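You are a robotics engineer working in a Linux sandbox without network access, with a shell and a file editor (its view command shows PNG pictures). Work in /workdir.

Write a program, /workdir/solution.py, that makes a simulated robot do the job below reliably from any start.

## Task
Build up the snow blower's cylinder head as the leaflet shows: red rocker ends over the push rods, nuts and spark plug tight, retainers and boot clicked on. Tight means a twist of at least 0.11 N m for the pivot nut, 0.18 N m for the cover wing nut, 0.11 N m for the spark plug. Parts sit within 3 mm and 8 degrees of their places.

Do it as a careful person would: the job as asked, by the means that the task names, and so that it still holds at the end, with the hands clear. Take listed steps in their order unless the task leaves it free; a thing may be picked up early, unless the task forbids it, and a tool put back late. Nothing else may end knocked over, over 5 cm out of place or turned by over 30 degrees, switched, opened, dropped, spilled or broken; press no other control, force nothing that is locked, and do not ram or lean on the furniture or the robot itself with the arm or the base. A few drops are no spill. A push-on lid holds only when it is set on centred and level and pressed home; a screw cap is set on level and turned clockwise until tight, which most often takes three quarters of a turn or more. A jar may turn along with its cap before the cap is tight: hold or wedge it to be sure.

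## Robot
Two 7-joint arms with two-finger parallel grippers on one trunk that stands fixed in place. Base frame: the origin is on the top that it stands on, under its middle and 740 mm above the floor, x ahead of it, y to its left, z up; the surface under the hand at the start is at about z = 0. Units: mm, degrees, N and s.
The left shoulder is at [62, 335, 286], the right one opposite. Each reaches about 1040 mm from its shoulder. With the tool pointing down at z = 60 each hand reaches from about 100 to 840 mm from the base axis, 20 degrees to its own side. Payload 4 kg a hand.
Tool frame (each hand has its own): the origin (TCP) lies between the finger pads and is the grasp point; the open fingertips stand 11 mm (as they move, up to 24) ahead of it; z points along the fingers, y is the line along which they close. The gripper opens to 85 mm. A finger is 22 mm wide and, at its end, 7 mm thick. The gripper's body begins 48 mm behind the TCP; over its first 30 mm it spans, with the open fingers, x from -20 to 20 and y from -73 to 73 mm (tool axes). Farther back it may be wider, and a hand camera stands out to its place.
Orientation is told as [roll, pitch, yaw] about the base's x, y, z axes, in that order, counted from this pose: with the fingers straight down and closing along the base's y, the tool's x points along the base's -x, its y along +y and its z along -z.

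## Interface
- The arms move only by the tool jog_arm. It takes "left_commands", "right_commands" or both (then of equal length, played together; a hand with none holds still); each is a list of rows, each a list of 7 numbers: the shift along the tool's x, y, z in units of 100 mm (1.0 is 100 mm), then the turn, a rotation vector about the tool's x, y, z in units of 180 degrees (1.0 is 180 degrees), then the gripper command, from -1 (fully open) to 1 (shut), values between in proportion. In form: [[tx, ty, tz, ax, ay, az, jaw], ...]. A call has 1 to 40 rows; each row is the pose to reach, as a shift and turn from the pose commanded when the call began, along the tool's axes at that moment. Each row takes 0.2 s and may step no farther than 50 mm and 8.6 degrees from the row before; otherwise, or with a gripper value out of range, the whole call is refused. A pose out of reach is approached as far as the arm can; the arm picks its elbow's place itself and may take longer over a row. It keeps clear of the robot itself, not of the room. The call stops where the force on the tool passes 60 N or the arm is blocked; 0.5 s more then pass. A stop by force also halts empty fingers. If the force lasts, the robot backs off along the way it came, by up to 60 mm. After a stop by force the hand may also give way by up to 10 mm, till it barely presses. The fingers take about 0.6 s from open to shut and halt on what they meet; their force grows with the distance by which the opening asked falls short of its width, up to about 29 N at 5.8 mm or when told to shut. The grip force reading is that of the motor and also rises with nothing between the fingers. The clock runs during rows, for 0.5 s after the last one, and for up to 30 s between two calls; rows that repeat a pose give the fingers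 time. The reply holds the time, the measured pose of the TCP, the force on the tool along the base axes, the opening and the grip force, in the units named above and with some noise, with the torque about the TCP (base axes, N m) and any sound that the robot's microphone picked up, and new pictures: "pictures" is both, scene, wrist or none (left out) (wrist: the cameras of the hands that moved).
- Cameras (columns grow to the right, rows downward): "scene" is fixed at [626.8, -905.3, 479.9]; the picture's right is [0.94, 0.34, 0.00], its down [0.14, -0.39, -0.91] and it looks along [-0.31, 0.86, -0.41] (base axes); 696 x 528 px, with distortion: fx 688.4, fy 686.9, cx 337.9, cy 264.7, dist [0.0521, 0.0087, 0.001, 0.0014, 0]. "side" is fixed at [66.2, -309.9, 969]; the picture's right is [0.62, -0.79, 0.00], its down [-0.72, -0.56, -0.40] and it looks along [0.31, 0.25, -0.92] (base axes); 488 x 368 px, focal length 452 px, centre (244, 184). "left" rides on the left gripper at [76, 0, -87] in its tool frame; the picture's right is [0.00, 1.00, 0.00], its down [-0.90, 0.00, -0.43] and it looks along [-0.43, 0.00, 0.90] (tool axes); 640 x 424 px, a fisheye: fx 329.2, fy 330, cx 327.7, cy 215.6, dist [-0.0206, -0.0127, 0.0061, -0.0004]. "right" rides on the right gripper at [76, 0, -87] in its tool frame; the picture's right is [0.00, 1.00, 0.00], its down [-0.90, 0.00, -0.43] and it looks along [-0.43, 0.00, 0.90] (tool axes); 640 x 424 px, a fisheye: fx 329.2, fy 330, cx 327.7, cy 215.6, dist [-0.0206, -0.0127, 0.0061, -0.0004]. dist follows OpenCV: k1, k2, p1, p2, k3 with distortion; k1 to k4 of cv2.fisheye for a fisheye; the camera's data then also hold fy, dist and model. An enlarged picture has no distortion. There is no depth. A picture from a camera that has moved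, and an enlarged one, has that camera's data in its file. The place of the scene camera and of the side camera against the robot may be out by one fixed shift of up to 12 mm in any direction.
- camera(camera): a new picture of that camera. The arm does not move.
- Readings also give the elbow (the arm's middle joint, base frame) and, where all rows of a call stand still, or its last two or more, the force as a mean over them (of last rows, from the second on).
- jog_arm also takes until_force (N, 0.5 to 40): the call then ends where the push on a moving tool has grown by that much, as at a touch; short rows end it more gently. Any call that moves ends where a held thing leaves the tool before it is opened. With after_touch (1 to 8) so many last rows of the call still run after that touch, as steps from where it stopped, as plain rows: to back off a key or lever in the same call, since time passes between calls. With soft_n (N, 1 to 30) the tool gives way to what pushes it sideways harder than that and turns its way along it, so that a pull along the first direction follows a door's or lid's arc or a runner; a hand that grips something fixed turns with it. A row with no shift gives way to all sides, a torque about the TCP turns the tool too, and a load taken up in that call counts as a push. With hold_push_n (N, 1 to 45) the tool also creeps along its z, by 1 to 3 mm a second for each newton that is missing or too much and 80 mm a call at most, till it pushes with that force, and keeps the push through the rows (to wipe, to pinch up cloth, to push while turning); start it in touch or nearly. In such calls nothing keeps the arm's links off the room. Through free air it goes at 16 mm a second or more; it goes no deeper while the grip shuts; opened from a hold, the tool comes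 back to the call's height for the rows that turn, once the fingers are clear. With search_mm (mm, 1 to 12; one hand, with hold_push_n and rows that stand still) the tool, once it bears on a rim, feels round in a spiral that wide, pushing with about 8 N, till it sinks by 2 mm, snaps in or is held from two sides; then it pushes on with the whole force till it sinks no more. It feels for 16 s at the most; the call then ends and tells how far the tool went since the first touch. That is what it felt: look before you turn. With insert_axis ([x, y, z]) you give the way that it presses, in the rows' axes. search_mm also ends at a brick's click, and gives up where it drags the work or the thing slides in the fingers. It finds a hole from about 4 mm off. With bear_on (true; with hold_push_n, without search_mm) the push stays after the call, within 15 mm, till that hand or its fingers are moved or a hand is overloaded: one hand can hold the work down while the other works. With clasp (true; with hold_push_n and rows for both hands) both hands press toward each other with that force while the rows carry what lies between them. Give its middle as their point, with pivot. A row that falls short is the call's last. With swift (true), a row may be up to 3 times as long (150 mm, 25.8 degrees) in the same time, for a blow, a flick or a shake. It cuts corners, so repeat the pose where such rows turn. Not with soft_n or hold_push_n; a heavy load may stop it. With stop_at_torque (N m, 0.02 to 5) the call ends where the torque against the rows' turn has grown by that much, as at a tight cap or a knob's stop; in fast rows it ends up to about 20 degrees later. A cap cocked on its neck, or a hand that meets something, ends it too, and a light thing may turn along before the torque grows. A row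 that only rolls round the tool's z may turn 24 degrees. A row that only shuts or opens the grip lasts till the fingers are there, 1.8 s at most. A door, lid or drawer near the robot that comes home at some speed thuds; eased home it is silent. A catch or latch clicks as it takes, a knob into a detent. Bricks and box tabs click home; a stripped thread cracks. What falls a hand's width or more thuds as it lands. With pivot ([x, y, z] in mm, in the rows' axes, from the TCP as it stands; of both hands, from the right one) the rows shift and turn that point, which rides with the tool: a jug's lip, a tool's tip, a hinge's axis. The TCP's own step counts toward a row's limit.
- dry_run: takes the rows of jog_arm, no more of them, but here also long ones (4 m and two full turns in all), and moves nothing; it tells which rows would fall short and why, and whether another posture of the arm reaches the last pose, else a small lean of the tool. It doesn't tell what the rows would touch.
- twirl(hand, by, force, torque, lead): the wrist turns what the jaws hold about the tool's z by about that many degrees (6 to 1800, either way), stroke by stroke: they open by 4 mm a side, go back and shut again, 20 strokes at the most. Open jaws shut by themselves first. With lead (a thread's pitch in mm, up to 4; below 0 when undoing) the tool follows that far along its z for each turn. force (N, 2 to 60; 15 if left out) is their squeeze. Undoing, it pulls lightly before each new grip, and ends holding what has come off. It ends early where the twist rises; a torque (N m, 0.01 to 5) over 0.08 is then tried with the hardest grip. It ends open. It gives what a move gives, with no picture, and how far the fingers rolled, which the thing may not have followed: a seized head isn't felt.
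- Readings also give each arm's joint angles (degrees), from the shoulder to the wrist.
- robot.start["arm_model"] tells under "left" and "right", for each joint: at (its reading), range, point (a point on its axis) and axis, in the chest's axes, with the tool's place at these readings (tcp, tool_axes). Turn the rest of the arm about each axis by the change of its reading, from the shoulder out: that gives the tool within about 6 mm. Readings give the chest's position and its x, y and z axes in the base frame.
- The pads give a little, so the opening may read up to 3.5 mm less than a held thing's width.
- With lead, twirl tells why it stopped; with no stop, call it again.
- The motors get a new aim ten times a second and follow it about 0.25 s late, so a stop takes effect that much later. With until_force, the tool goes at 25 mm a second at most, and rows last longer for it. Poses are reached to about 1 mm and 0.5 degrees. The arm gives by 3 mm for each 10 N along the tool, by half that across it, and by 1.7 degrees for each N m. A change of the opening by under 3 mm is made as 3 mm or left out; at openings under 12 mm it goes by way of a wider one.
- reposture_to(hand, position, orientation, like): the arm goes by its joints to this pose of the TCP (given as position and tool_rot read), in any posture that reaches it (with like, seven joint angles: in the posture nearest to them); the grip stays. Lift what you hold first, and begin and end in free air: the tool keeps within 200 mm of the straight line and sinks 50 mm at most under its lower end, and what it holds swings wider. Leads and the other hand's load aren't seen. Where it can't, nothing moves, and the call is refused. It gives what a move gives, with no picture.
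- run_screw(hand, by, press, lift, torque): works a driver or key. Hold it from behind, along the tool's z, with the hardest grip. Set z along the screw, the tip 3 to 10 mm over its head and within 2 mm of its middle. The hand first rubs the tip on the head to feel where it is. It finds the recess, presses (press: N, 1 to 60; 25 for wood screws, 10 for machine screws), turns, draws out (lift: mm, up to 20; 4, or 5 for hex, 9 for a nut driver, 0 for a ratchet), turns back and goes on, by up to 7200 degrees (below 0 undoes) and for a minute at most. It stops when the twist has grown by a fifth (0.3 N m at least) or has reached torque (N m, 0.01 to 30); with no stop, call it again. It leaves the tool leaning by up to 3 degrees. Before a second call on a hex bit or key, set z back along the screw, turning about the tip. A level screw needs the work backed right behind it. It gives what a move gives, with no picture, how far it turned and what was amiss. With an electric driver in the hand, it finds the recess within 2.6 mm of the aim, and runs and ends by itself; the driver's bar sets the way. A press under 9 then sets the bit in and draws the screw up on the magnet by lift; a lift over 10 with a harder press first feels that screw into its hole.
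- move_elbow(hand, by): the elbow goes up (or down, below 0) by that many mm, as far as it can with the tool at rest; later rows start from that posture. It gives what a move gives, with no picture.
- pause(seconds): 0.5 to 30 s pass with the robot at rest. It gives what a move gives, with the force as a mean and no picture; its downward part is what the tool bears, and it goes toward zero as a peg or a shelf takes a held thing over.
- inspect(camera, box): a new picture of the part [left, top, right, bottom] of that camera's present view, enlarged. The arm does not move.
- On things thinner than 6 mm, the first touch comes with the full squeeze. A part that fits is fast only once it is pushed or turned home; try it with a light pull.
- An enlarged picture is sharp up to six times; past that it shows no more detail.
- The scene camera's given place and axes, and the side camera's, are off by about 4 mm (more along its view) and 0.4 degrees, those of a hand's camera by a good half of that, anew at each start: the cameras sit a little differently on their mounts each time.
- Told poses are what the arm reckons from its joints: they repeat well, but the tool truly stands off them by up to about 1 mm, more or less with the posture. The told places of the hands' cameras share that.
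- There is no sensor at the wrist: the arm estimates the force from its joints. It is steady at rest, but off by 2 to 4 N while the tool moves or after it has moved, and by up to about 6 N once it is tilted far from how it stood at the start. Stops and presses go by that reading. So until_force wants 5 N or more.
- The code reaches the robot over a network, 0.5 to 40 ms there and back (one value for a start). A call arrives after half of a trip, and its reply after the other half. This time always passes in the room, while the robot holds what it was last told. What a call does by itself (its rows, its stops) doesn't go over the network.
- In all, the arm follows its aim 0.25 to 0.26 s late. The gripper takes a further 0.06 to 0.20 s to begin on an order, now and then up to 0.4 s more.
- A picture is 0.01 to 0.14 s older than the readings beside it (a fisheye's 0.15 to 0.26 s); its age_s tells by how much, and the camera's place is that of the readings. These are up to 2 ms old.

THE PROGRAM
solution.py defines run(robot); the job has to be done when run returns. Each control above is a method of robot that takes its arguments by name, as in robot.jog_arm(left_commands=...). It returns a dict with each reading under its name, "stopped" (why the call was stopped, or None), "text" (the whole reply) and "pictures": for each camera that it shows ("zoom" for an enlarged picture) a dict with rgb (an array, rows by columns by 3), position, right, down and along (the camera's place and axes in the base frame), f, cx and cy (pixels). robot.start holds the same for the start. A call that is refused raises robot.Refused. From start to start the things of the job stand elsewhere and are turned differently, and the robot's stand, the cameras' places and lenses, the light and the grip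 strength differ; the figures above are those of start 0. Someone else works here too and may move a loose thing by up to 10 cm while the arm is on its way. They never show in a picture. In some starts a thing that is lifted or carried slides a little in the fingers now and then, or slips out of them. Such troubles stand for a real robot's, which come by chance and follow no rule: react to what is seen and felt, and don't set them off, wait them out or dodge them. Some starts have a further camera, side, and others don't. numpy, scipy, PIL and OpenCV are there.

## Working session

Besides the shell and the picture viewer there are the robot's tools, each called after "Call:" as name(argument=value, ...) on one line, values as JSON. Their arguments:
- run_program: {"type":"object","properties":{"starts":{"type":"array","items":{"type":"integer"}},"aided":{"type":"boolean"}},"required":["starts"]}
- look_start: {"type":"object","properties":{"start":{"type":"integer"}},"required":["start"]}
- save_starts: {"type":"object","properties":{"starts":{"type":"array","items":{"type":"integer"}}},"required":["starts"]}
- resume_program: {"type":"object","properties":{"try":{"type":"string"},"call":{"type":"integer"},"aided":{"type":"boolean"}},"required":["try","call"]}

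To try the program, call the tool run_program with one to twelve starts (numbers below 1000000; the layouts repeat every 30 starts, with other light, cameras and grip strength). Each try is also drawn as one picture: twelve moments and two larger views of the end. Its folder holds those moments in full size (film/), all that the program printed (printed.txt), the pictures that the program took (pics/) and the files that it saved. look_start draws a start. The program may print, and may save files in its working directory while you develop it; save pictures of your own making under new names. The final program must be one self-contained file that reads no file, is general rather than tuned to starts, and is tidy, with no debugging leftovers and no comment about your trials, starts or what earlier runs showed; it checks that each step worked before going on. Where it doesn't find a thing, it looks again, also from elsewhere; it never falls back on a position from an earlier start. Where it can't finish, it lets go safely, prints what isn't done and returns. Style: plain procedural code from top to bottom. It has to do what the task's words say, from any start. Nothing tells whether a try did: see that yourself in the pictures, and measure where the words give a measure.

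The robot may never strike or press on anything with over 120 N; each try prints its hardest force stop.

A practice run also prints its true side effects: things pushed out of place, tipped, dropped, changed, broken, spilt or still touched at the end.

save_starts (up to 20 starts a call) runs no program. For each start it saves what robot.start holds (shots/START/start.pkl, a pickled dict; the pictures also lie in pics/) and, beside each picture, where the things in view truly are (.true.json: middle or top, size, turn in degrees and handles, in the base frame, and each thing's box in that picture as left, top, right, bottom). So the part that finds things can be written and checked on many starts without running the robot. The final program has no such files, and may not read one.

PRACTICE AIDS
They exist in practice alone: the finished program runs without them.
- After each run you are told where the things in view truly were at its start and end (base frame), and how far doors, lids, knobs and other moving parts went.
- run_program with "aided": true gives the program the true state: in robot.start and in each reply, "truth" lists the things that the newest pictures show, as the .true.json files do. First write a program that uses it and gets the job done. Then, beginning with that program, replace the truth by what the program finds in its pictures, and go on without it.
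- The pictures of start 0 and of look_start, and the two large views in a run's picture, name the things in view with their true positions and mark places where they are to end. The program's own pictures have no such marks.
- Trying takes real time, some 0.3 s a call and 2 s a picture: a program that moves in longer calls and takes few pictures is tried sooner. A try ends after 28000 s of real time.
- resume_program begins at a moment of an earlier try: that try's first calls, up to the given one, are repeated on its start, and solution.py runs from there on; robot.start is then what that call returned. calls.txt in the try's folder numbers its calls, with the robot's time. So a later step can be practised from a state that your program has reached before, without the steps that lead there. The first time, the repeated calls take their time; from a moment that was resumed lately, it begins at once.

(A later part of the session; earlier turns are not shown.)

View /workdir/runs/032_start236/film.png

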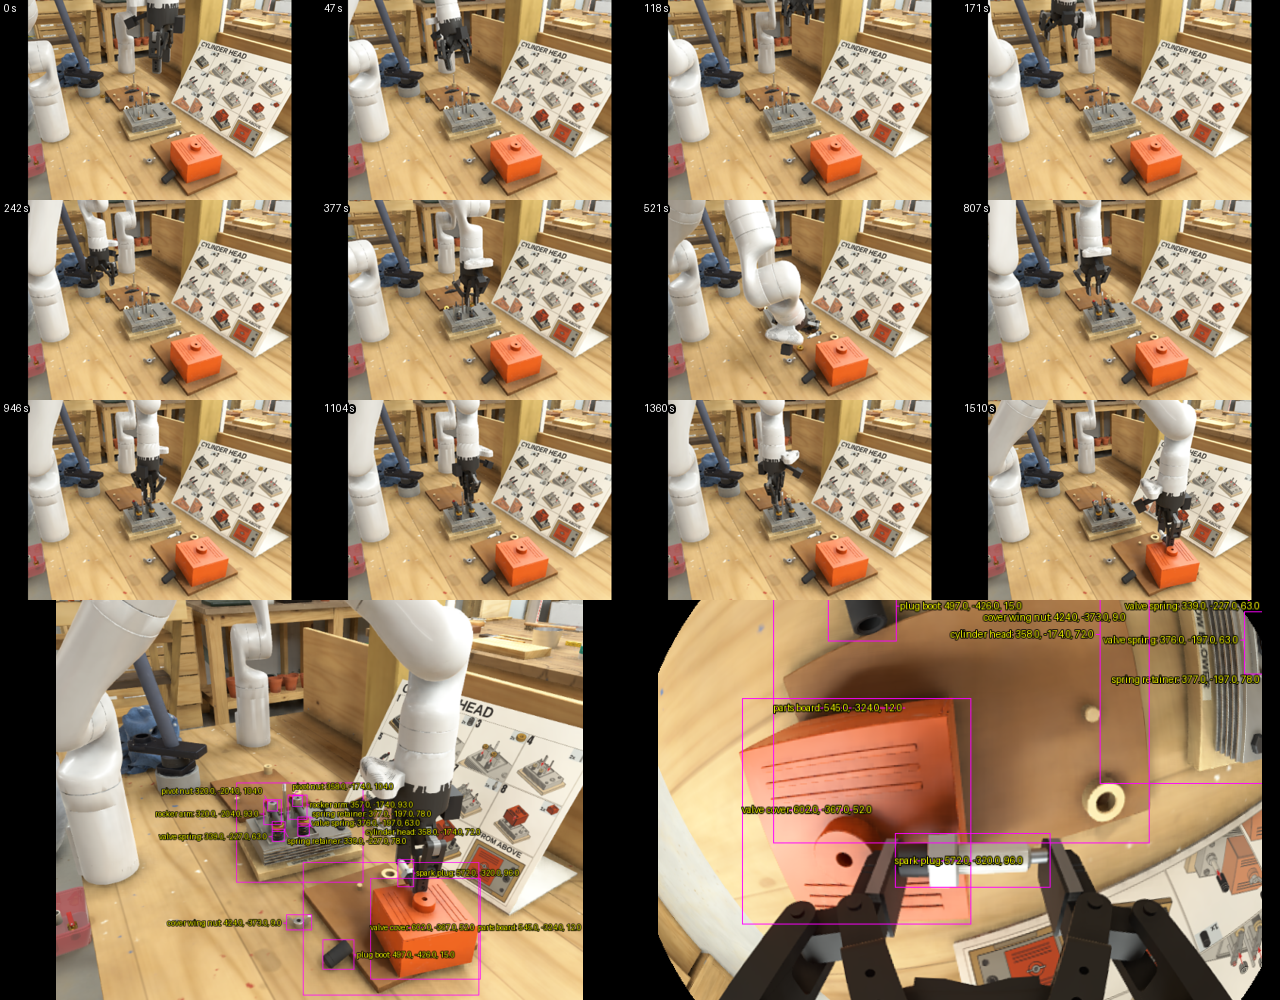

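```bash
cd /workdir; sed -n '1390,1430p;1466,1490p' runs/032_start236/log.txt | cut -c1-330; echo ......; sed -n '470,500p;524,546p' runs/032_start236/log.txt | cut -c1-260
```

```text
PLAN plug 1 ('right', 3, array([-0.13,  0.  , -0.99, 17.12, -0.99,  0.  ,  0.13,  5.79,  0.  ,  1.  ,  0.  ,  0.  ]), 2.5, 4.0)
#831 jog_arm right {'right_commands': 13} t 1426.6 p [464.0, -224.0, 72.7] r [-0.2, -7.4, 140.6] F [-1.9, -0.5, 0.4] T [0.34, -0.16, 0.04] g 71.2 0.1 q [18, 36, 11, 106, -17, 44, -35] 
#832 inspect -> v178 10 plug
standoff 0.68 [-0.21  0.02  0.03  0.15 -0.21 -0.05]
#833 jog_arm right {'right_commands': 3} t 1428.2 p [463.9, -223.1, 38.3] r [0.3, -7.8, 140.6] F [-0.8, -0.1, 0.9] T [0.15, 0.0, -0.04] g 71.2 0.0 q [17, 40, 9, 107, -18, 40, -34] 
#834 jog_arm right {'right_commands': 3, 'until_force': 9} t 1429.5 p [464.2, -223.5, 28.2] r [0.5, -7.3, 140.5] F [-0.3, 1.2, 0.5] T [0.03, 0.0, 0.17] g 71.2 0.0 q [17, 41, 9, 107, -18, 39, -34] 
#835 jog_arm right {'right_commands': 1} t 1431.2 p [463.8, -223.6, 28.3] r [0.3, -7.1, 140.6] F [-0.4, 0.9, -0.5] T [0.05, 0.08, 0.03] g 60.0 29.0 q [17, 41, 9, 107, -18, 38, -34] 
gap 60.0 59.6
#836 jog_arm right {'right_commands': 2, 'until_force': 16} t 1432.3 p [464.6, -223.1, 39.9] r [0.3, -7.8, 140.5] F [-1.0, -1.1, -1.4] T [0.17, -0.06, -0.19] g 60.0 28.5 q [17, 40, 10, 106, -18, 41, -34] 
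#837 jog_arm right {'right_commands': 4} t 1434.6 p [463.2, -223.6, 72.4] r [0.1, -7.1, 140.6] F [-1.2, -0.3, -2.1] T [0.09, -0.05, -0.05] g 60.0 28.8 q [18, 36, 11, 106, -17, 44, -36] 
#838 jog_arm right {'right_commands': 15} t 1438.4 p [566.2, -319.1, 107.7] r [2.9, 1.2, -178.1] F [-13.7, 2.7, 50.2] T [-1.75, -0.04, -0.45] g 60.0 28.5 q [8, 38, 8, 92, -3, 49, 2] 
#839 jog_arm right {'right_commands': 4} t 1439.8 p [564.3, -324.6, 192.3] r [-0.1, -0.2, -177.5] F [-1.7, 0.8, -1.3] T [-0.01, -0.1, -0.09] g 60.0 28.3 q [4, 32, 6, 84, -4, 64, 5] 
SWING right [ 4. 32.  6. 84. -4. 64.  5.] [ 1. 30. -0. 82.  0. 68.  1.]
reposture right [ 4. 32.  6. 84. -4. 64.  5.] [ 1. 30. -0. 82.  0. 68.  1.]
#840 reposture_to right {'position': [560.9687304452552, -319.0246064674987, 223.0443410435717], 'like': [1.1135524690718075, 29.87539398862672, -0.009686799606339754, 82.16351365721694, 0.007134861463195254, 67.96564268799567, 1.2817931410801287], 'orientation': [8.998425304796581e-11, 1.2722218725854067e-14, -177.5924544218332
#841 jog_arm right {'right_commands': 5} t 1442.7 p [571.0, -317.5, 107.6] r [2.8, 2.8, -177.4] F [-3.1, 2.9, 43.7] T [-1.35, -0.42, 0.07] g 60.0 28.9 q [4, 38, 2, 93, 2, 47, -2] 
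TROUBLE there is no free way for the right hand
#842 jog_arm right {'right_commands': 3} t 1444.0 p [571.0, -317.5, 107.6] r [2.9, 2.8, -177.5] F [-3.0, 2.9, 43.8] T [-1.37, -0.41, 0.07] g 60.0 29.0 q [4, 38, 2, 93, 2, 47, -2] 
#843 jog_arm right {'right_commands': 5} t 1445.7 p [565.2, -322.6, 156.3] r [0.2, 0.1, -177.6] F [-1.2, 1.3, -2.3] T [-0.06, 0.03, 0.0] g 60.0 29.0 q [1, 34, 0, 88, 0, 58, 2] 
#844 jog_arm right {'right_commands': 5} t 1447.5 p [567.0, -318.2, 96.5] r [0.7, 1.2, 162.2] F [-3.9, -2.5, 28.6] T [-0.52, 0.28, -0.02] g 60.0 28.6 q [6, 39, 6, 92, -4, 48, -16] 
#845 jog_arm right {'right_commands': 4} t 1448.9 p [563.9, -317.9, 205.8] r [0.1, 0.2, 162.4] F [-2.6, -0.6, -1.8] T [0.12, -0.29, 0.02] g 60.0 27.9 q [5, 31, 6, 84, -3, 65, -16] 
SWING right [  5.  31.   6.  84.  -3.  65. -16.] [  2.  30.  -0.  82.   0.  68. -19.]
reposture right [  5.  31.   6.  84.  -3.  65. -16.] [  2.  30.  -0.  82.   0.  68. -19.]
#846 reposture_to right {'position': [561.6205566721449, -316.29790003181876, 223.0443410435717], 'like': [1.5378608319426756, 29.949168223028938, -0.04465359538293936, 82.0376044191415, 0.26517150588558785, 67.98924136110558, -19.27717228614421], 'orientation': [0.2000000000000003, 0.1000000000000065, 162.40000000000003]} t 145
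#847 jog_arm right {'right_commands': 5} t 1451.8 p [562.7, -315.0, 96.0] r [1.1, 0.5, 162.1] F [-10.0, 0.8, 31.1] T [-0.25, 0.0, -0.08] g 60.0 28.0 q [3, 39, 1, 92, 1, 49, -20] 
TROUBLE there is no free way for the right hand
#848 jog_arm right {'right_commands': 3} t 1453.0 p [563.0, -315.1, 96.0] r [1.1, 0.5, 162.1] F [-9.6, 0.9, 30.9] T [-0.28, 0.0, -0.12] g 60.0 28.0 q [3, 39, 1, 92, 1, 49, -20] 
#849 jog_arm right {'right_commands': 5} t 1454.7 p [560.8, -316.9, 167.9] r [0.4, -0.2, 162.4] F [-0.8, -0.1, -1.9] T [0.22, 0.07, 0.03] g 60.0 27.3 q [2, 33, 1, 87, 0, 60, -19] 
#850 jog_arm right {'right_commands': 5} t 1456.5 p [566.4, -315.1, 96.7] r [0.0, 0.5, 142.5] F [-8.6, 0.5, 29.3] T [-0.47, 0.07, 0.05] g 60.0 28.6 q [5, 39, 6, 92, -4, 49, -36] 
#851 jog_arm right {'right_commands': 4} t 1458.0 p [565.2, -314.3, 205.7] r [0.0, -0.1, 142.3] F [-1.0, 0.2, -0.3] T [0.18, 0.03, 0.05] g 60.0 27.6 q [6, 31, 6, 83, -4, 66, -36] 
SWING right [  6.  31.   6.  83.  -4.  66. -36.] [  2.  30.  -0.  81.   0.  69. -39.]
reposture right [  6.  31.   6.  83.  -4.  66. -36.] [  2.  30.  -0.  81.   0.  69. -39.]
#852 reposture_to right {'position': [562.9870949072922, -313.93854088518793, 223.0443410435717], 'like': [1.783803411580537, 30.434868448234962, -0.0340168138379945, 81.2008930703231, 0.21570031328337372, 68.77738357038137, -39.49245094996963], 'orientation': [0.4000000000000006, -0.2000000000000003, 142.4]} t 1459.1 p [563.0, 
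#853 jog_arm right {'right_commands': 5} t 1460.8 p [563.2, -314.4, 96.9] r [0.7, -0.2, 142.3] F [-2.5, 0.8, 0.3] T [-0.22, -0.21, 0.0] g 60.0 28.2 q [2, 40, 0, 91, 0, 50, -40] ['stopped in row 5 (right hand): the force on the tool passed its limit at 60 N (the readings are from after the stop); the commanded pose is now the mea
TROUBLE the right hand was stopped on its way
#854 jog_arm right {'right_commands': 3} t 1462.0 p [563.5, -314.2, 96.9] r [0.6, -0.2, 142.3] F [-1.9, 0.9, -0.7] T [-0.18, -0.21, 0.02] g 60.0 27.8 q [2, 40, 0, 91, 0, 50, -40] 
#855 jog_arm right {'right_commands': 5} t 1463.7 p [563.3, -314.2, 185.0] r [0.6, -0.2, 142.3] F [-0.8, 1.4, -0.9] T [-0.12, 0.07, -0.06] g 60.0 27.6 q [2, 33, 1, 85, 0, 63, -39] 
#856 jog_arm right {'right_commands': 5} t 1465.5 p [564.0, -314.0, 96.0] r [1.3, 0.4, 141.9] F [-10.8, 2.4, 34.0] T [-0.59, 0.36, -0.27] g 60.0 29.0 q [3, 40, 2, 91, 0, 50, -40] 
#857 jog_arm right {'right_commands': 4} t 1467.0 p [563.7, -315.9, 206.0] r [0.6, -0.2, 142.3] F [-1.1, 1.3, -1.4] T [0.01, 0.06, -0.09] g 60.0 27.6 q [2, 32, 1, 83, 0, 66, -39] 
SWING right [  2.  32.   1.  83.  -0.  66. -39.] [  2.  31.  -0.  81.   0.  69. -40.]
reposture right [  2.  32.   1.  83.  -0.  66. -39.] [  2.  31.  -0.  81.   0.  69. -40.]
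reposture right [   5.   33.    8.   80.   -6.   67. -135.] [   1.   32.    0.   79.   -1.   69. -139.]
#882 reposture_to right {'position': [574.7003949341439, -313.83459242190423, 223.0443410435717], 'like': [1.187587048371595, 31.649741145013024, 0.13116555859280188, 79.08996539430521, -1.0575032182426964, 69.27019111553324, -138.89908809358352], 'orientation': [0.700000000000001, -0.5999999999999881, 41.800000000000004]} t 150
#883 jog_arm right {'right_commands': 5} t 1506.6 p [578.0, -313.8, 96.2] r [-1.3, -0.8, 41.4] F [-7.3, 1.4, 28.9] T [-0.88, -0.18, -0.06] g 60.0 27.8 q [2, 40, 1, 90, 0, 48, -140] 
TROUBLE there is no free way for the right hand
#884 jog_arm right {'right_commands': 5} t 1508.3 p [576.3, -315.8, 167.2] r [0.8, -0.4, 41.7] F [-1.4, 0.6, -2.2] T [0.01, -0.07, -0.07] g 60.0 27.9 q [1, 35, 1, 84, -2, 61, -138] 
#885 jog_arm right {'right_commands': 5} t 1510.5 p [577.6, -316.7, 103.8] r [0.7, -0.6, 26.9] F [-1.0, 1.9, -0.2] T [-0.15, 0.06, -0.07] g 60.0 27.6 q [3, 40, 4, 88, -4, 52, -151] ['stopped in row 4 (right hand): the force on the tool passed its limit at 60 N (the readings are from after the stop); the commanded pose is now the
......
rivals 0.76 [(0.76, 'retainer')]
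examine retainer 1 0.76 (array([ 343.54, -405.  ,   11.17]), array([-0.91,  0.41, -0.  ]))
PLAN retainer 1 ('right', 2, array([ 0.  ,  1.  ,  0.  ,  0.  ,  0.  ,  0.  , -1.  , 22.76, -1.  ,  0.  , -0.  ,  0.  ]), 4.0, 1.1)
#236 jog_arm right {'right_commands': 16} t 458.1 p [343.7, -405.0, 79.5] r [0.0, 0.3, 155.9] F [-1.0, -0.8, -1.5] T [0.36, -0.1, -0.01] g 34.0 0.1 q [5, 24, 26, 134, -23, 26, 15] 
#237 inspect -> v077 2 retainer
standoff 0.46 [-0.   -0.18  0.34 -0.08 -0.17 -0.01]
#238 jog_arm right {'right_commands': 3} t 459.3 p [342.7, -405.4, 46.3] r [0.1, 0.1, 156.0] F [-1.3, -0.4, -0.2] T [0.44, -0.2, 0.14] g 34.0 0.1 q [1, 29, 21, 135, -30, 20, 23] 
#239 jog_arm right {'right_commands': 4, 'until_force': 9} t 460.6 p [344.4, -405.0, 34.0] r [-0.3, -0.2, 156.0] F [-0.2, -0.3, -1.7] T [0.1, -0.03, 0.07] g 34.0 0.1 q [-2, 31, 18, 135, -32, 18, 24] 
#240 jog_arm right {'right_commands': 1} t 461.5 p [344.4, -405.0, 33.9] r [-0.3, -0.1, 156.0] F [-0.5, -0.3, -1.7] T [0.1, -0.08, 0.08] g 21.2 29.3 q [-2, 31, 18, 135, -32, 18, 24] 
gap 21.2 22
#241 jog_arm right {'right_commands': 3, 'until_force': 16} t 462.6 p [343.4, -404.8, 46.5] r [0.0, 0.2, 156.0] F [-0.8, 0.5, -1.3] T [0.08, -0.18, -0.02] g 21.2 28.9 q [1, 29, 21, 135, -30, 20, 22] 
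#242 jog_arm right {'right_commands': 4} t 463.9 p [343.3, -405.2, 79.5] r [0.3, -0.2, 156.0] F [-0.3, 0.8, -1.3] T [0.06, -0.01, -0.09] g 21.2 28.7 q [7, 24, 28, 133, -24, 28, 16] 
#243 jog_arm right {'right_commands': 20} t 468.7 p [534.8, -364.9, 203.9] r [0.0, -55.2, 69.9] F [-1.3, -0.1, -1.6] T [0.4, 0.19, -0.03] g 21.2 28.8 q [-14, 42, 34, 100, -68, 91, -33] 
reposture right [-14.  42.  34. 100. -68.  91. -33.] [-35.  39.   0.  99. -56.  74. -42.]
#244 reposture_to right {'position': [534.8, -364.9, 203.9], 'like': [-35.22403814262928, 38.790008893898126, 0.0, 99.18069893925625, -55.6757040047405, 73.71067779531792, -42.32620394595324], 'orientation': [0.0, -55.2, 69.90000000000002]} t 470.9 p [535.1, -
#245 jog_arm right {'right_commands': 5} t 472.4 p [534.9, -363.3, 111.9] r [-4.6, -58.5, 74.5] F [-4.3, -8.4, 55.9] T [0.72, -0.81, 0.16] g 21.2 28.5 q [-38, 51, -2, 101, -61, 68, -26] 
#246 jog_arm right {'right_commands': 4} t 473.7 p [540.1, -360.1, 182.9] r [0.2, -54.9, 69.8] F [0.2, -0.4, -0.8] T [0.34, 0.07, 0.21] g 21.2 28.5 q [-34, 41, 0, 100, -57, 72, -41] 
SWING right [-34.  41.   0. 100. -57.  72. -41.] [-34.  37.   2.  99. -56.  76. -44.]
reposture right [-34.  41.   0. 100. -57.  72. -41.] [-34.  37.   2.  99. -56.  76. -44.]
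#247 reposture_to right {'position': [534.3914525143252, -364.57769831158396, 218.68596700542076], 'like': [-34.220976947332126, 37.120951921028826, 1.6049060360978085, 98.58532248962182, -55.55423374297098, 75.64753225540622, -43.74665838124268], 'orientation
#248 jog_arm right {'right_commands': 5} t 476.1 p [541.1, -362.4, 111.5] r [-6.5, -58.5, 76.0] F [1.8, -4.9, 55.3] T [0.72, -0.98, -0.02] g 21.2 29.3 q [-37, 51, -1, 101, -62, 68, -25] 
TROUBLE there is no free way for the right hand
#249 jog_arm right {'right_commands': 3} t 477.2 p [541.0, -362.3, 111.5] r [-6.5, -58.5, 76.1] F [1.9, -4.7, 55.5] T [0.72, -0.96, 0.03] g 21.2 28.3 q [-37, 51, -1, 101, -62, 68, -25] 
#250 jog_arm right {'right_commands': 5} t 478.8 p [540.6, -361.1, 149.0] r [-0.5, -54.9, 70.6] F [-0.2, 1.7, -3.3] T [0.42, -0.05, 0.15] g 21.2 28.3 q [-34, 45, 1, 100, -58, 70, -36] 
#251 jog_arm right {'right_commands': 5} t 480.6 p [543.2, -366.8, 111.8] r [-5.9, -57.9, 95.7] F [-2.3, -5.5, 57.7] T [0.83, -0.55, 0.11] g 21.2 28.6 q [-32, 58, 0, 81, -47, 84, -31] 
#252 jog_arm right {'right_commands': 4} t 481.9 p [546.3, -360.1, 183.0] r [-0.5, -55.2, 90.5] F [0.6, 1.6, -0.7] T [0.04, 0.18, 0.17] g 21.2 28.6 q [-30, 50, 0, 80, -45, 88, -41] 
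SWING right [-30.  50.   0.  80. -45.  88. -41.] [-31.  46.   0.  79. -45.  91. -44.]
reposture right [-30.  50.   0.  80. -45.  88. -41.] [-31.  46.   0.  79. -45.  91. -44.]
#253 reposture_to right {'position': [540.766929092776, -365.82156679490214, 218.68596700542076], 'like': [-31.035002440695255, 46.143370136416664, 0.18807482467421371, 78.94483413329661, -44.55565642678192, 90.96472704463581, -44.051067877275706], 'orientatio
#254 jog_arm right {'right_commands': 5} t 484.2 p [541.7, -365.1, 112.1] r [-5.2, -57.9, 95.3] F [-3.2, -4.1, 56.1] T [0.6, -0.34, 0.25] g 21.2 29.2 q [-32, 58, -1, 81, -47, 84, -32] 
TROUBLE there is no free way for the right hand
reposture right [-28.  56.   1.  61. -47.  95. -51.] [-29.  55.  -0.  60. -46.  97. -53.]
#271 reposture_to right {'position': [611.5857992368543, -379.63158460217164, 218.68596700542076], 'like': [-28.803054288857805, 54.6283608247486, -0.20113026514227414, 59.92496422369754, -45.64771778060698, 96.57039623837713, -53.00210908452206], 'orientation
#272 jog_arm right {'right_commands': 5} t 511.3 p [613.0, -378.9, 100.0] r [-0.9, -56.1, 92.1] F [-8.7, 0.5, 41.6] T [0.55, 0.76, 0.44] g 21.2 28.4 q [-29, 66, -1, 61, -46, 90, -44] 
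TROUBLE there is no free way for the right hand
#273 jog_arm right {'right_commands': 3} t 512.4 p [613.3, -378.9, 100.0] r [-0.9, -56.1, 92.1] F [-8.2, 0.5, 41.4] T [0.56, 0.76, 0.43] g 21.2 29.0 q [-29, 66, -1, 61, -46, 90, -44] 
#274 jog_arm right {'right_commands': 5} t 514.0 p [611.9, -376.5, 160.8] r [-0.8, -54.3, 91.4] F [-0.2, 0.3, -2.2] T [0.39, 0.16, 0.02] g 21.2 28.7 q [-29, 59, 0, 62, -45, 92, -48] 
#275 jog_arm right {'right_commands': 7} t 516.2 p [441.7, -323.1, 77.2] r [-0.6, -54.3, 91.2] F [0.0, 2.2, -0.3] T [0.05, 0.13, 0.16] g 21.2 28.7 q [-34, 52, -1, 105, -46, 68, -21] 
#276 inspect -> v078 2 retainer
in hand 0.43 [  0.77   0.03   3.57  -0.01 -13.47  -0.11]
#277 jog_arm right {'right_commands': 2} t 517.3 p [442.2, -324.3, 48.8] r [-0.8, -40.8, 91.3] F [0.3, 0.6, -0.9] T [0.18, 0.14, 0.03] g 21.2 29.5 q [-26, 47, 1, 110, -46, 55, -24] 
#278 jog_arm right {'right_commands': 4, 'until_force': 6} t 518.6 p [441.9, -323.1, 45.9] r [-0.2, -40.7, 90.9] F [0.2, 1.0, -1.5] T [0.24, 0.19, -0.01] g 21.2 28.8 q [-26, 47, 1, 110, -46, 55, -24] ['stopped in row 4 (right hand): TOUCH']
#279 jog_arm right {'right_commands': 1} t 519.7 p [441.7, -323.1, 45.8] r [-0.3, -40.7, 90.9] F [0.1, 1.1, -1.2] T [0.24, 0.29, 0.11] g 38.4 0.0 q [-26, 47, 1, 110, -46, 55, -24] 
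#280 jog_arm right {'right_commands': 4} t 521.0 p [441.9, -323.2, 95.8] r [-0.3, -40.6, 90.9] F [-0.5, 0.5, -0.7] T [0.26, 0.17, 0.15] g 38.4 0.0 q [-25, 41, 2, 110, -44, 60, -29] 
#281 jog_arm right {'right_commands': 10} t 523.7 p [443.2, -307.5, 118.3] r [-0.2, -11.9, 139.9] F [0.5, 0.3, -1.0] T [0.31, 0.07, 0.08] g 38.4 0.0 q [0, 30, 4, 106, -12, 54, -29] 
#282 jog_arm right {'right_commands': 1} t 525.0 p [443.2, -307.6, 118.2] r [-0.2, -11.9, 139.9] F [0.6, 0.1, -1.2] T [0.34, 0.1, 0.08] g 85.2 0.1 q [0, 30, 4, 106, -12, 54, -29] 
#283 inspect -> v079 2 retainer
#284 jog_arm right {'right_commands': 16} t 528.8 p [442.9, -304.1, 118.5] r [0.0, -12.0, -119.8] F [-1.6, -0.1, -0.5] T [0.16, -0.2, 0.02] g 85.2 0.0 q [1, 31, -14, 107, 20, 53, 33] 
#285 inspect -> v080 2 retainer
alike retainer [0.13]
alike retainer [0.82]
rivals 0.13 [(0.82, 'retainer')]
examine retainer 1 0.82 (array([ 441.87, -315.45,   16.57]), array([-0.,  0.,  1.]))
PLAN retainer 1 ('right', 1, array([ 0.26,  0.97,  0.  ,  0.  ,  0.97, -0.26,  0.  ,  0.  ,  0.  ,  0.  , -1.  , 21.26]), 1.9, 3.6)
```

```bash
cd /workdir; cat src/30_arms.py
```

```text
# --------------------------------------------------------------------------------------
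# What is known during a run
# --------------------------------------------------------------------------------------

HANDS = ("left", "right")
OPEN = 85.3
DOWN = np.diag([-1.0, 1.0, -1.0])    # the tool's axes with the fingers straight down
state = {}      # the robot, its latest reading, each hand's commanded opening, the bench's axes
things = {}     # name -> {"kind", "pose"} for everything that has been located


class Trouble(Exception):
    """A step did not work as planned."""


def control(name, **arguments):
    reply = getattr(state["robot"], name)(**arguments)
    if "right_position" in reply:
        state["reading"] = reply
    heard = " ".join(line for line in reply["text"].split("\n") if line.startswith("heard"))
    state["clicked"] |= "snap" in heard or "click" in heard
    return reply


def tool_pose(hand):
    reading = state["reading"]
    R = Rotation.from_euler("xyz", reading[hand + "_tool_rot"], degrees=True).as_matrix()
    return pose(R @ DOWN, reading[hand + "_position"])


def finger_gap(hand):
    return state["reading"][hand + "_finger_gap"]


def tool_force(hand):
    return np.array(state["reading"][hand + "_contact_force"], float)


def other(hand):
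    return HANDS[hand == "left"]


# --------------------------------------------------------------------------------------
# Reach and clearance
# --------------------------------------------------------------------------------------

UPPER_ARM, FOREARM, WRIST = 421.0, 314.5, 309.5
FOLDED = 247        # the nearest that the wrist comes to the shoulder
BACK_WALL = 265     # the bench's post stands this far behind the small parts board
JOINT_LIMITS = np.array([174, 125, 174, 145, 174, 116, 174])


def shoulder(hand):
    return np.array([60.0, 330.0 if hand == "left" else -330.0, 286.0])


def arm_line(hand, position, axis):
    """Elbow and wrist for a TCP position and tool axis, with the elbow as high as it goes."""
    wrist = position - WRIST * axis
    span = np.clip(norm(wrist - shoulder(hand)), 120, UPPER_ARM + FOREARM - 1)
    out = unit(wrist - shoulder(hand))
    along = (span ** 2 + UPPER_ARM ** 2 - FOREARM ** 2) / (2 * span)
    return shoulder(hand) + along * out + np.sqrt(UPPER_ARM ** 2 - along ** 2) * unit(Z - out * out[2]), wrist


def forearm(hand, position, axis):
    """The forearm's direction, taken to lean outward a little even where it hangs straight down."""
    elbow, wrist = arm_line(hand, position, axis)
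    along, outward = unit(wrist - elbow), unit((wrist - shoulder(hand)) * [1, 1, 0])
    return unit(along + outward * max(0, 0.5 - along @ outward))


def rolled(hand, position, axis, roll):
    """The tool pose at which the last joint stands at about this angle."""
    y = unit(np.cross(axis, forearm(hand, position, axis)))
    R = np.column_stack([np.cross(y, axis), y, axis])
    return pose(R @ turn(-Z * roll), position)


def roll_of(hand, T):
    R = rolled(hand, T[:3, 3], T[:3, 2], 0)[:3, :3].T @ T[:3, :3]
    return -yaw_of(R)


def reach_margin(hand, T):
    """Roughly how many degrees the arm stays inside its limits at this tool pose."""
    out = T[:3, 3] - WRIST * T[:3, 2] - shoulder(hand)
    bend = angle(forearm(hand, T[:3, 3], T[:3, 2]), T[:3, 2])
    return min((norm(out) - FOLDED) / 2, (718 - norm(out)) / 2, (norm(out[:2]) - 90) / 3, 114 - bend, bend - 15,
               163 - abs(roll_of(hand, T)))


def joint_chain(hand, joints):
    """The tool's pose at these joint angles, and for each joint its axis and a point on it."""
    model = state["arm model"][hand]
    T, axes, points = pose(None, state["reading"]["chest position"]), [], []
    for joint, at, axis, point in zip(joints, model["at"], model["axis"], model["point"]):
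        axes.append(T[:3, :3] @ axis)
        points.append(apply(T, point))
        R = turn(np.array(axis) * (joint - at))
        T = T @ pose(R, point - R @ point)
    return T @ pose(np.transpose(model["tool_axes"]), model["tcp"]), np.array(axes), np.array(points)


def best_posture(hand, T):
    """The joint angles for this tool pose with the elbow as high as it goes."""
    side = 1 if hand == "right" else -1
    elbow, wrist = arm_line(hand, T[:3, 3], T[:3, 2])
    heading = np.degrees(np.arctan2(*(wrist - shoulder(hand))[1::-1]))
    lean = np.degrees(np.arctan2(*((elbow - shoulder(hand)) @ turn(Z * heading))[::2]))
    bend = angle(elbow - shoulder(hand), wrist - elbow)
    R = turn(Y * -(lean + bend)) @ turn(Z * -heading) @ T[:3, :3]
    twist = np.degrees(np.arctan2(R[1, 2], R[0, 2]))
    pitch = angle(R[:, 2], Z)
    roll = yaw_of(turn(Y * -pitch) @ turn(Z * -twist) @ R) - 180
    return np.array([side * heading, lean, 0, bend, -side * twist, pitch, -side * wrap(roll)])


def posture(hand):
    return np.array(state["reading"][hand + "_joint angles"], float)


def postures_along(hand, path, start):
    """The joint angles at the start and after each row. The arm moves its joints as little as it can, so its elbow drifts."""
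    postures = [np.clip(start, -JOINT_LIMITS, JOINT_LIMITS)]
    for T in path:
        here, axes, points = joint_chain(hand, postures[-1])
        slopes = np.c_[np.radians(np.cross(axes, here[:3, 3] - points)), axes].T
        joints = postures[-1] + np.linalg.pinv(slopes, 0.002) @ step_between(here, T)
        beyond = joints - np.clip(joints, -JOINT_LIMITS, JOINT_LIMITS)
        if beyond.any():
            joints += np.linalg.pinv(slopes * (beyond == 0), 0.01) @ slopes @ beyond
        postures.append(np.clip(joints, -JOINT_LIMITS, JOINT_LIMITS))
    return postures


def can_follow(hand, path, start):
    """Whether the joints allow this path, with the elbow clear of the wall."""
    least = min(0, elbow_room(hand, start) - 2)
    return all(among(joint_chain(hand, joints)[0], [T], 20, 6) and elbow_room(hand, joints) > least
               for joints, T in zip(postures_along(hand, path, start)[1:], path))


def wall_room(points):
    """How far the points stay in front of the post, and of the back board that shows to its left."""
    x, y, _ = apply(inv(state["bench"]), points).T
    return (BACK_WALL + np.clip(-200 - x, 0, 130) - y).min()


def elbow_room(hand, joints):
    return wall_room(joint_chain(hand, joints)[2][3]) - 50


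def is_strained(hand, joints):
    """Whether the elbow has drifted far or toward the wall, or the shoulder has wound up."""
    T, _, points = joint_chain(hand, joints)
    drift = norm(points[3] - arm_line(hand, T[:3, 3], T[:3, 2])[0])
    return drift > (35 if elbow_room(hand, joints) < 40 else 110) or max(abs(joints[0]), abs(joints[2])) > 140


def hull_of(solids):
    return {"planes": np.concatenate([body["planes"] for body in solids]).astype(np.float32),
            "starts": np.cumsum([0] + [len(body["planes"]) for body in solids[:-1]]),
            "corners": np.concatenate([body["corners"] for body in solids])}


PALM_HULL = hull_of(PALM)
FINGER_HULLS = {}


def finger_hull(narrow, wide):
    key = (round(narrow), round(wide))
    if key not in FINGER_HULLS:
        FINGER_HULLS[key] = hull_of(finger_solids(*key))
    return FINGER_HULLS[key]


def hull_distance(hull, points):
    """A lower bound of the distance from the points to the hull, in its own frame (30 at most)."""
    near = points[((points > hull["corners"].min(axis=0) - 30) & (points < hull["corners"].max(axis=0) + 30)).all(axis=1)]
    if not len(near):
        return 30.0
    heights = hull["planes"][:, :3] @ near.T.astype(np.float32) + hull["planes"][:, 3:]
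    return min(30.0, min(float(part.max(axis=0).min()) for part in np.split(heights, hull["starts"][1:])))


def obstacles(but=(), around=None, radius=420):
    cloud = np.concatenate([apply(thing["pose"], SHAPES[thing["kind"]]["cloud"])
                            for name, thing in things.items() if name not in but])
    return cloud if around is None else cloud[np.linalg.norm(cloud - around, axis=1) < radius]


def finger_clearance(T, narrow, wide, cloud):
    hull = finger_hull(narrow, wide)
    return min(apply(T, hull["corners"])[:, 2].min(), hull_distance(hull, apply(inv(T), cloud)))


def palm_clearance(T, cloud):
    return min(apply(T, PALM_HULL["corners"])[:, 2].min(), hull_distance(PALM_HULL, apply(inv(T), cloud)))


def room_round(T, gap, load, cloud):
    """The clearance of the hand and of a load that hangs this far below the TCP."""
    return min(palm_clearance(T, cloud), finger_clearance(T, gap, gap, cloud),
               finger_clearance(shifted(T, -Z * load), gap, gap, cloud))


def arm_points(hand, T):
    elbow, wrist = arm_line(hand, T[:3, 3], T[:3, 2])
    return np.concatenate([np.linspace(shoulder(hand), elbow, 5)[2:], np.linspace(elbow, wrist, 6),
                           np.linspace(wrist, T[:3, 3] - 50 * T[:3, 2], 5)])


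def wall_clearance(hand, T):
    if "bench" not in state:
        return 100.0
    corners = np.concatenate([PALM_HULL["corners"], finger_hull(OPEN, OPEN)["corners"]])
    return min(wall_room(arm_points(hand, T)) - 60, wall_room(apply(T, corners)))


def arm_clearance(hand, T):
    """How far the arm's links stay from the back wall, the trunk's pole and the other arm."""
    pole = np.linspace((0, 0, 105), (-110, 0, 750), 14)
    links = arm_points(hand, T)[:-2, None]
    return min(wall_clearance(hand, T), np.linalg.norm(links - pole, axis=2).min() - 72,
               np.linalg.norm(links - state["idle"][other(hand)], axis=2).min() - 120)


def note_idle(hand):
    """Notes where this arm stands while the other one works."""
    state["idle"][hand] = np.concatenate([np.linspace(shoulder(hand), state["reading"][hand + "_elbow"], 8),
                                          arm_points(hand, tool_pose(hand))[3:]])


def pose_is_free(hand, T, cloud, gap=OPEN, margin=12):
    return (arm_clearance(hand, T) > 0 and palm_clearance(T, cloud) > margin
            and finger_clearance(T, gap, gap, cloud) > margin)


def among(T, poses, shift, twist):
    return any(norm(T[:3, 3] - A[:3, 3]) < shift and norm(step_between(T, A)[3:]) < twist for A in poses)


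# --------------------------------------------------------------------------------------
# Moving
# --------------------------------------------------------------------------------------

CRUISE = 185    # the height at which a hand and its load clear everything on the bench
ROLL_STEP = 12  # the roll a row that the wrist can follow


def jaw_of(hand):
    return float(np.clip(1 - 2 * state["opening"][hand] / OPEN, -1, 1))


def rows_for(hand, path):
    to_tool = inv(tool_pose(hand))
    return [[*map(float, np.r_[(to_tool @ T)[:3, 3] / 100, rotvec_of(to_tool @ T) / 180]), jaw_of(hand)] for T in path]


def follow(hand, path, **options):
    """Runs through the poses, one a row. Tells whether the hand got to the end."""
    size = 25 if len(path) > 36 else 36
    for first in range(0, len(path), size):
        part = path[first:first + size]
        part = straight(tool_pose(hand), part[0], 48)[:-1] + part
        reply = control("jog_arm", **{hand + "_commands": rows_for(hand, part)}, **options)
        short = norm(tool_pose(hand)[:3, 3] - part[-1][:3, 3]) > 10 or "out of reach" in reply["text"]
        if reply["stopped"] or short:
            return False
    return True


def straight(A, B, stride=45.0):
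    step = step_between(A, B)
    n = int(max(1, np.ceil(norm(step[:3]) / stride), np.ceil(norm(step[3:]) / 8.2)))
    return [nudged(A, step * (i + 1) / n) for i in range(n)]


def glide(hand, T, stride=45.0, rest=0, **options):
    return follow(hand, straight(tool_pose(hand), T, stride) + [T] * rest, **options)


def set_opening(hand, gap):
    state["opening"][hand] = gap
    follow(hand, [tool_pose(hand)])


def sweep(hand, A, B, via=()):
    """Poses from A to B through the points via, with the wrist rolling the way that its joint allows."""
    roll_a, roll_b = roll_of(hand, A), roll_of(hand, B)
    if abs(roll_a) > 120:
        last_joint = posture(hand)[6] * (1 if hand == "right" else -1)
        roll_a = last_joint + wrap(roll_a - last_joint)
    knots = np.array([A[:3, 3], *via, B[:3, 3]])
    marks = np.r_[0, np.cumsum(np.linalg.norm(np.diff(knots, axis=0), axis=1) + 1e-3)]
    n = int(max(1, marks[-1] / 43, abs(roll_b - roll_a) / ROLL_STEP))
    while True:
        path = [rolled(hand, np.array([np.interp(t * marks[-1], marks, knots[:, i]) for i in range(3)]),
                       unit((1 - t) * A[:3, 2] + t * B[:3, 2]), (1 - t) * roll_a + t * roll_b)
                for t in np.linspace(0, 1, n + 1)]
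        steps = np.array([step_between(a, b) for a, b in zip(path, path[1:])])
        excess = max(np.linalg.norm(steps[:, :3], axis=1).max() / 45, np.linalg.norm(steps[:, 3:], axis=1).max() / 7.8)
        if excess <= 1 or n > 150:
            return path[1:] if excess <= 1 else []
        n = max(n + 1, int(n * min(excess, 1.5)))


def crossing(hand, start, goal, load):
    """The freest way over the things on the bench, and its margin. The load hangs that far below the TCP."""
    cloud = obstacles(but=[state["held"][hand]])[::3]
    gap = max(state["opening"][hand], finger_gap(hand))
    outward = unit(((start[:3, 3] + goal[:3, 3]) / 2 - shoulder(hand)) * [1, 1, 0])
    ends = min(10, reach_margin(hand, start), reach_margin(hand, goal))
    walls = min(5, arm_clearance(hand, start), arm_clearance(hand, goal))
    best, best_margin = [], -np.inf
    for height in (0, CRUISE + load, CRUISE + load + 60):
        A, B = [T if T[2, 3] >= height else shifted(T, Z * (height - T[2, 3])) for T in (start, goal)]
        for bulge in (0, 80, 160):
            across = sweep(hand, A, B, [(A[:3, 3] + B[:3, 3]) / 2 + outward * bulge] if bulge else ())
            margin = min([min(reach_margin(hand, T) - ends + 8, arm_clearance(hand, T) - walls + 3,
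                              3 * (norm(T[:3, 3] - WRIST * T[:3, 2] - shoulder(hand)) - FOLDED),
                              room_round(T, gap, load, cloud) - 15) for T in across], default=-np.inf)
            if margin > best_margin:
                best_margin = margin
                best = (straight(start, A) if A is not start else []) + across + (straight(B, goal) if B is not goal else [])
            if margin >= 0:
                return best, margin
    return best, best_margin


def route(hand, goal, load):
    """A free way to the goal, if need be by way of a place high in front of the arm. Empty if there is none."""
    start = tool_pose(hand)
    path, margin = crossing(hand, start, goal, load)
    for yaw in range(-75, 76, 25) if margin < -4 else ():
        hub = rolled(hand, shoulder(hand) + 380 * turn(Z * yaw) @ X + 20 * Z, -Z, roll_of(hand, goal) / 2)
        if arm_clearance(hand, hub) > 0 and margin < -4:
            (there, first), (on, second) = crossing(hand, start, hub, load), crossing(hand, hub, goal, load)
            if min(first, second) > margin:
                path, margin = there + on, min(first, second)
    return path + [goal] if margin >= -12 else []


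def posture_is_free(hand, joints, load, cloud):
    T = joint_chain(hand, joints)[0]
    return (room_round(T, max(state["opening"][hand], finger_gap(hand)), load, cloud) > 14 and wall_clearance(hand, T) > -5
            and elbow_room(hand, joints) > min(0, elbow_room(hand, posture(hand))))


def can_straighten(hand, joints, load):
    """Whether the arm can go from these joint angles to its best posture, with the tool swinging freely meanwhile."""
    T = joint_chain(hand, joints)[0]
    goal = best_posture(hand, T)
    if np.abs(goal - joints)[:3].max() < 12 or np.abs(goal).max() > 160:
        return False
    cloud = obstacles([state["held"][hand]], T[:3, 3])[::3]
    for between in np.linspace(joints, goal, 10)[1:-1]:
        off = (joint_chain(hand, between)[0] - T)[:3, 3]
        if norm(off) > 120 or off[2] < -35 or not posture_is_free(hand, between, load, cloud):
            return False
    return True


def reposture(hand, T, joints):
    log("reposture", hand, posture(hand).round(), joints.round())
    reply = control("reposture_to", hand=hand, position=T[:3, 3].tolist(), like=joints.tolist(),
                    orientation=Rotation.from_matrix(T[:3, :3] @ DOWN).as_euler("xyz", degrees=True).tolist())
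    if reply["stopped"]:
        raise Trouble("the %s hand was stopped on its way" % hand)


def arrive(hand, path):
    """Follows the path through free air. Tells whether the arm's joints allowed that."""
    there = follow(hand, path + path[-1:])
    if not there and state["reading"]["stopped"]:
        raise Trouble("the %s hand was stopped on its way" % hand)
    return there


def drive(hand, path, load):
    """Follows a long path, with halts to straighten the arm before it gets strained. Tells whether it got to the end."""
    for _ in range(4):
        postures = postures_along(hand, path, posture(hand))
        first = next((row for row, joints in enumerate(postures) if is_strained(hand, joints)), None)
        rows = [] if first is None else [*range(first - 1, -1, -1), *range(first, len(postures))]
        halt = next((row for row in rows if can_straighten(hand, postures[row], load)), None)
        if halt is None:
            break
        if not arrive(hand, path[:halt]):
            return False
        path = path[halt:]
        try:
            reposture(hand, tool_pose(hand), best_posture(hand, tool_pose(hand)))
        except state["robot"].Refused:
            control("move_elbow", hand=hand, by=300)
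    return can_follow(hand, path, posture(hand)) and arrive(hand, path)


def swing(hand, goal, load):
    """Takes the hand to the goal by its joints, high over the bench. This also undoes a wound-up wrist."""
    here, above = [shifted(T, Z * max(0, CRUISE + load + 15 - T[2, 3])) for T in (tool_pose(hand), goal)]
    arrive(hand, straight(tool_pose(hand), here))
    start, end = posture(hand), postures_along(hand, [goal] * 3 + straight(goal, above) + [above], best_posture(hand, goal))[-1]
    ready = best_posture(hand, ready_pose(hand))
    high = [joints - (0, 15, 0, min(joints[3] - 20, 25), 0, 0, 0) for joints in (start, ready, end)]
    cloud = obstacles([state["held"][hand]])[::3]
    log("SWING", hand, start.round(), end.round())
    for stops in ([], high[::2], [ready], high) if among(joint_chain(hand, end)[0], [above], 15, 6) else ():
        legs = list(zip([start, *stops], [*stops, end]))
        if all(posture_is_free(hand, joints, load, cloud) and arm_clearance(hand, joint_chain(hand, joints)[0]) > -10
               for a, b in legs for joints in np.linspace(a, b, int(np.abs(b - a).max() / 5) + 3)[1:-1]):
            for a, b in legs:
                for joints in np.linspace(a, b, int(np.abs(b - a)[:6].max() / 60) + 2)[1:]:
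                    reposture(hand, above if np.allclose(joints, end) else joint_chain(hand, joints)[0], joints)
            if arrive(hand, straight(above, goal)):
                return
            break
    state["shunned"].append(goal)
    raise Trouble("there is no free way for the %s hand" % hand)


def go(hand, path, goal, load=0):
    if not (path and drive(hand, path, load)):
        swing(hand, goal, load)


def travel(hand, goal, load=0, opening=None):
    """Takes the hand to the goal by a free way. The fingers narrow to the opening as it sets out, or widen at the goal."""
    path = route(hand, goal, load)
    if opening is not None:
        state["opening"][hand] = min(opening, state["opening"][hand])
    go(hand, path, goal, load)
    if opening is not None and opening > state["opening"][hand]:
        set_opening(hand, opening)


def ready_pose(hand):
    """A pose high over the bench, close to the arm's own base and clear of the wall."""
    cloud = obstacles()[::5]
    poses = [rolled(hand, shoulder(hand) + 330 * turn(Z * yaw) @ X + 40 * Z, -Z, 0) for yaw in range(-25, -85, -8)]
    return max(poses, key=lambda T: min(wall_clearance(hand, T), finger_clearance(T, OPEN, OPEN, cloud), 25))


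def park(hand):
    """Raises the arm out of the other one's way."""
    if not state["parked"][hand]:
        ready = ready_pose(hand)
        travel(hand, ready)
        away = state["bench"][:3, 0] if hand == "right" else unit((ready[:3, 3] - shoulder(hand)) * [1, 1, 0])
        raised = rolled(hand, shoulder(hand) + 500 * away + 610 * Z, away, 0)
        go(hand, sweep(hand, tool_pose(hand), raised), raised)
        state["parked"][hand] = True
        note_idle(hand)


def activate(hand):
    park(other(hand))
    if state["parked"][hand]:
        go(hand, sweep(hand, tool_pose(hand), ready_pose(hand)), ready_pose(hand))
        state["parked"][hand] = False
    state["hand"] = hand


def begin(robot):
    state.clear()
    things.clear()
    state.update(robot=robot, reading=robot.start, opening={hand: OPEN for hand in HANDS},
                 held={hand: None for hand in HANDS}, parked={hand: False for hand in HANDS},
                 lens=robot.start["pictures"], mount={hand: np.zeros(6) for hand in HANDS}, hand="right", idle={},
                 clicked=False, lost={}, shunned=[], mistaken=[])
    state["arm model"] = robot.start["arm_model"]
    things["trunk"] = {"kind": "trunk", "pose": np.eye(4)}
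    for hand in HANDS:
        note_idle(hand)
        things[hand + " base"] = {"kind": "arm base", "pose": pose(None, shoulder(hand) * [1, 1, 0])}
```

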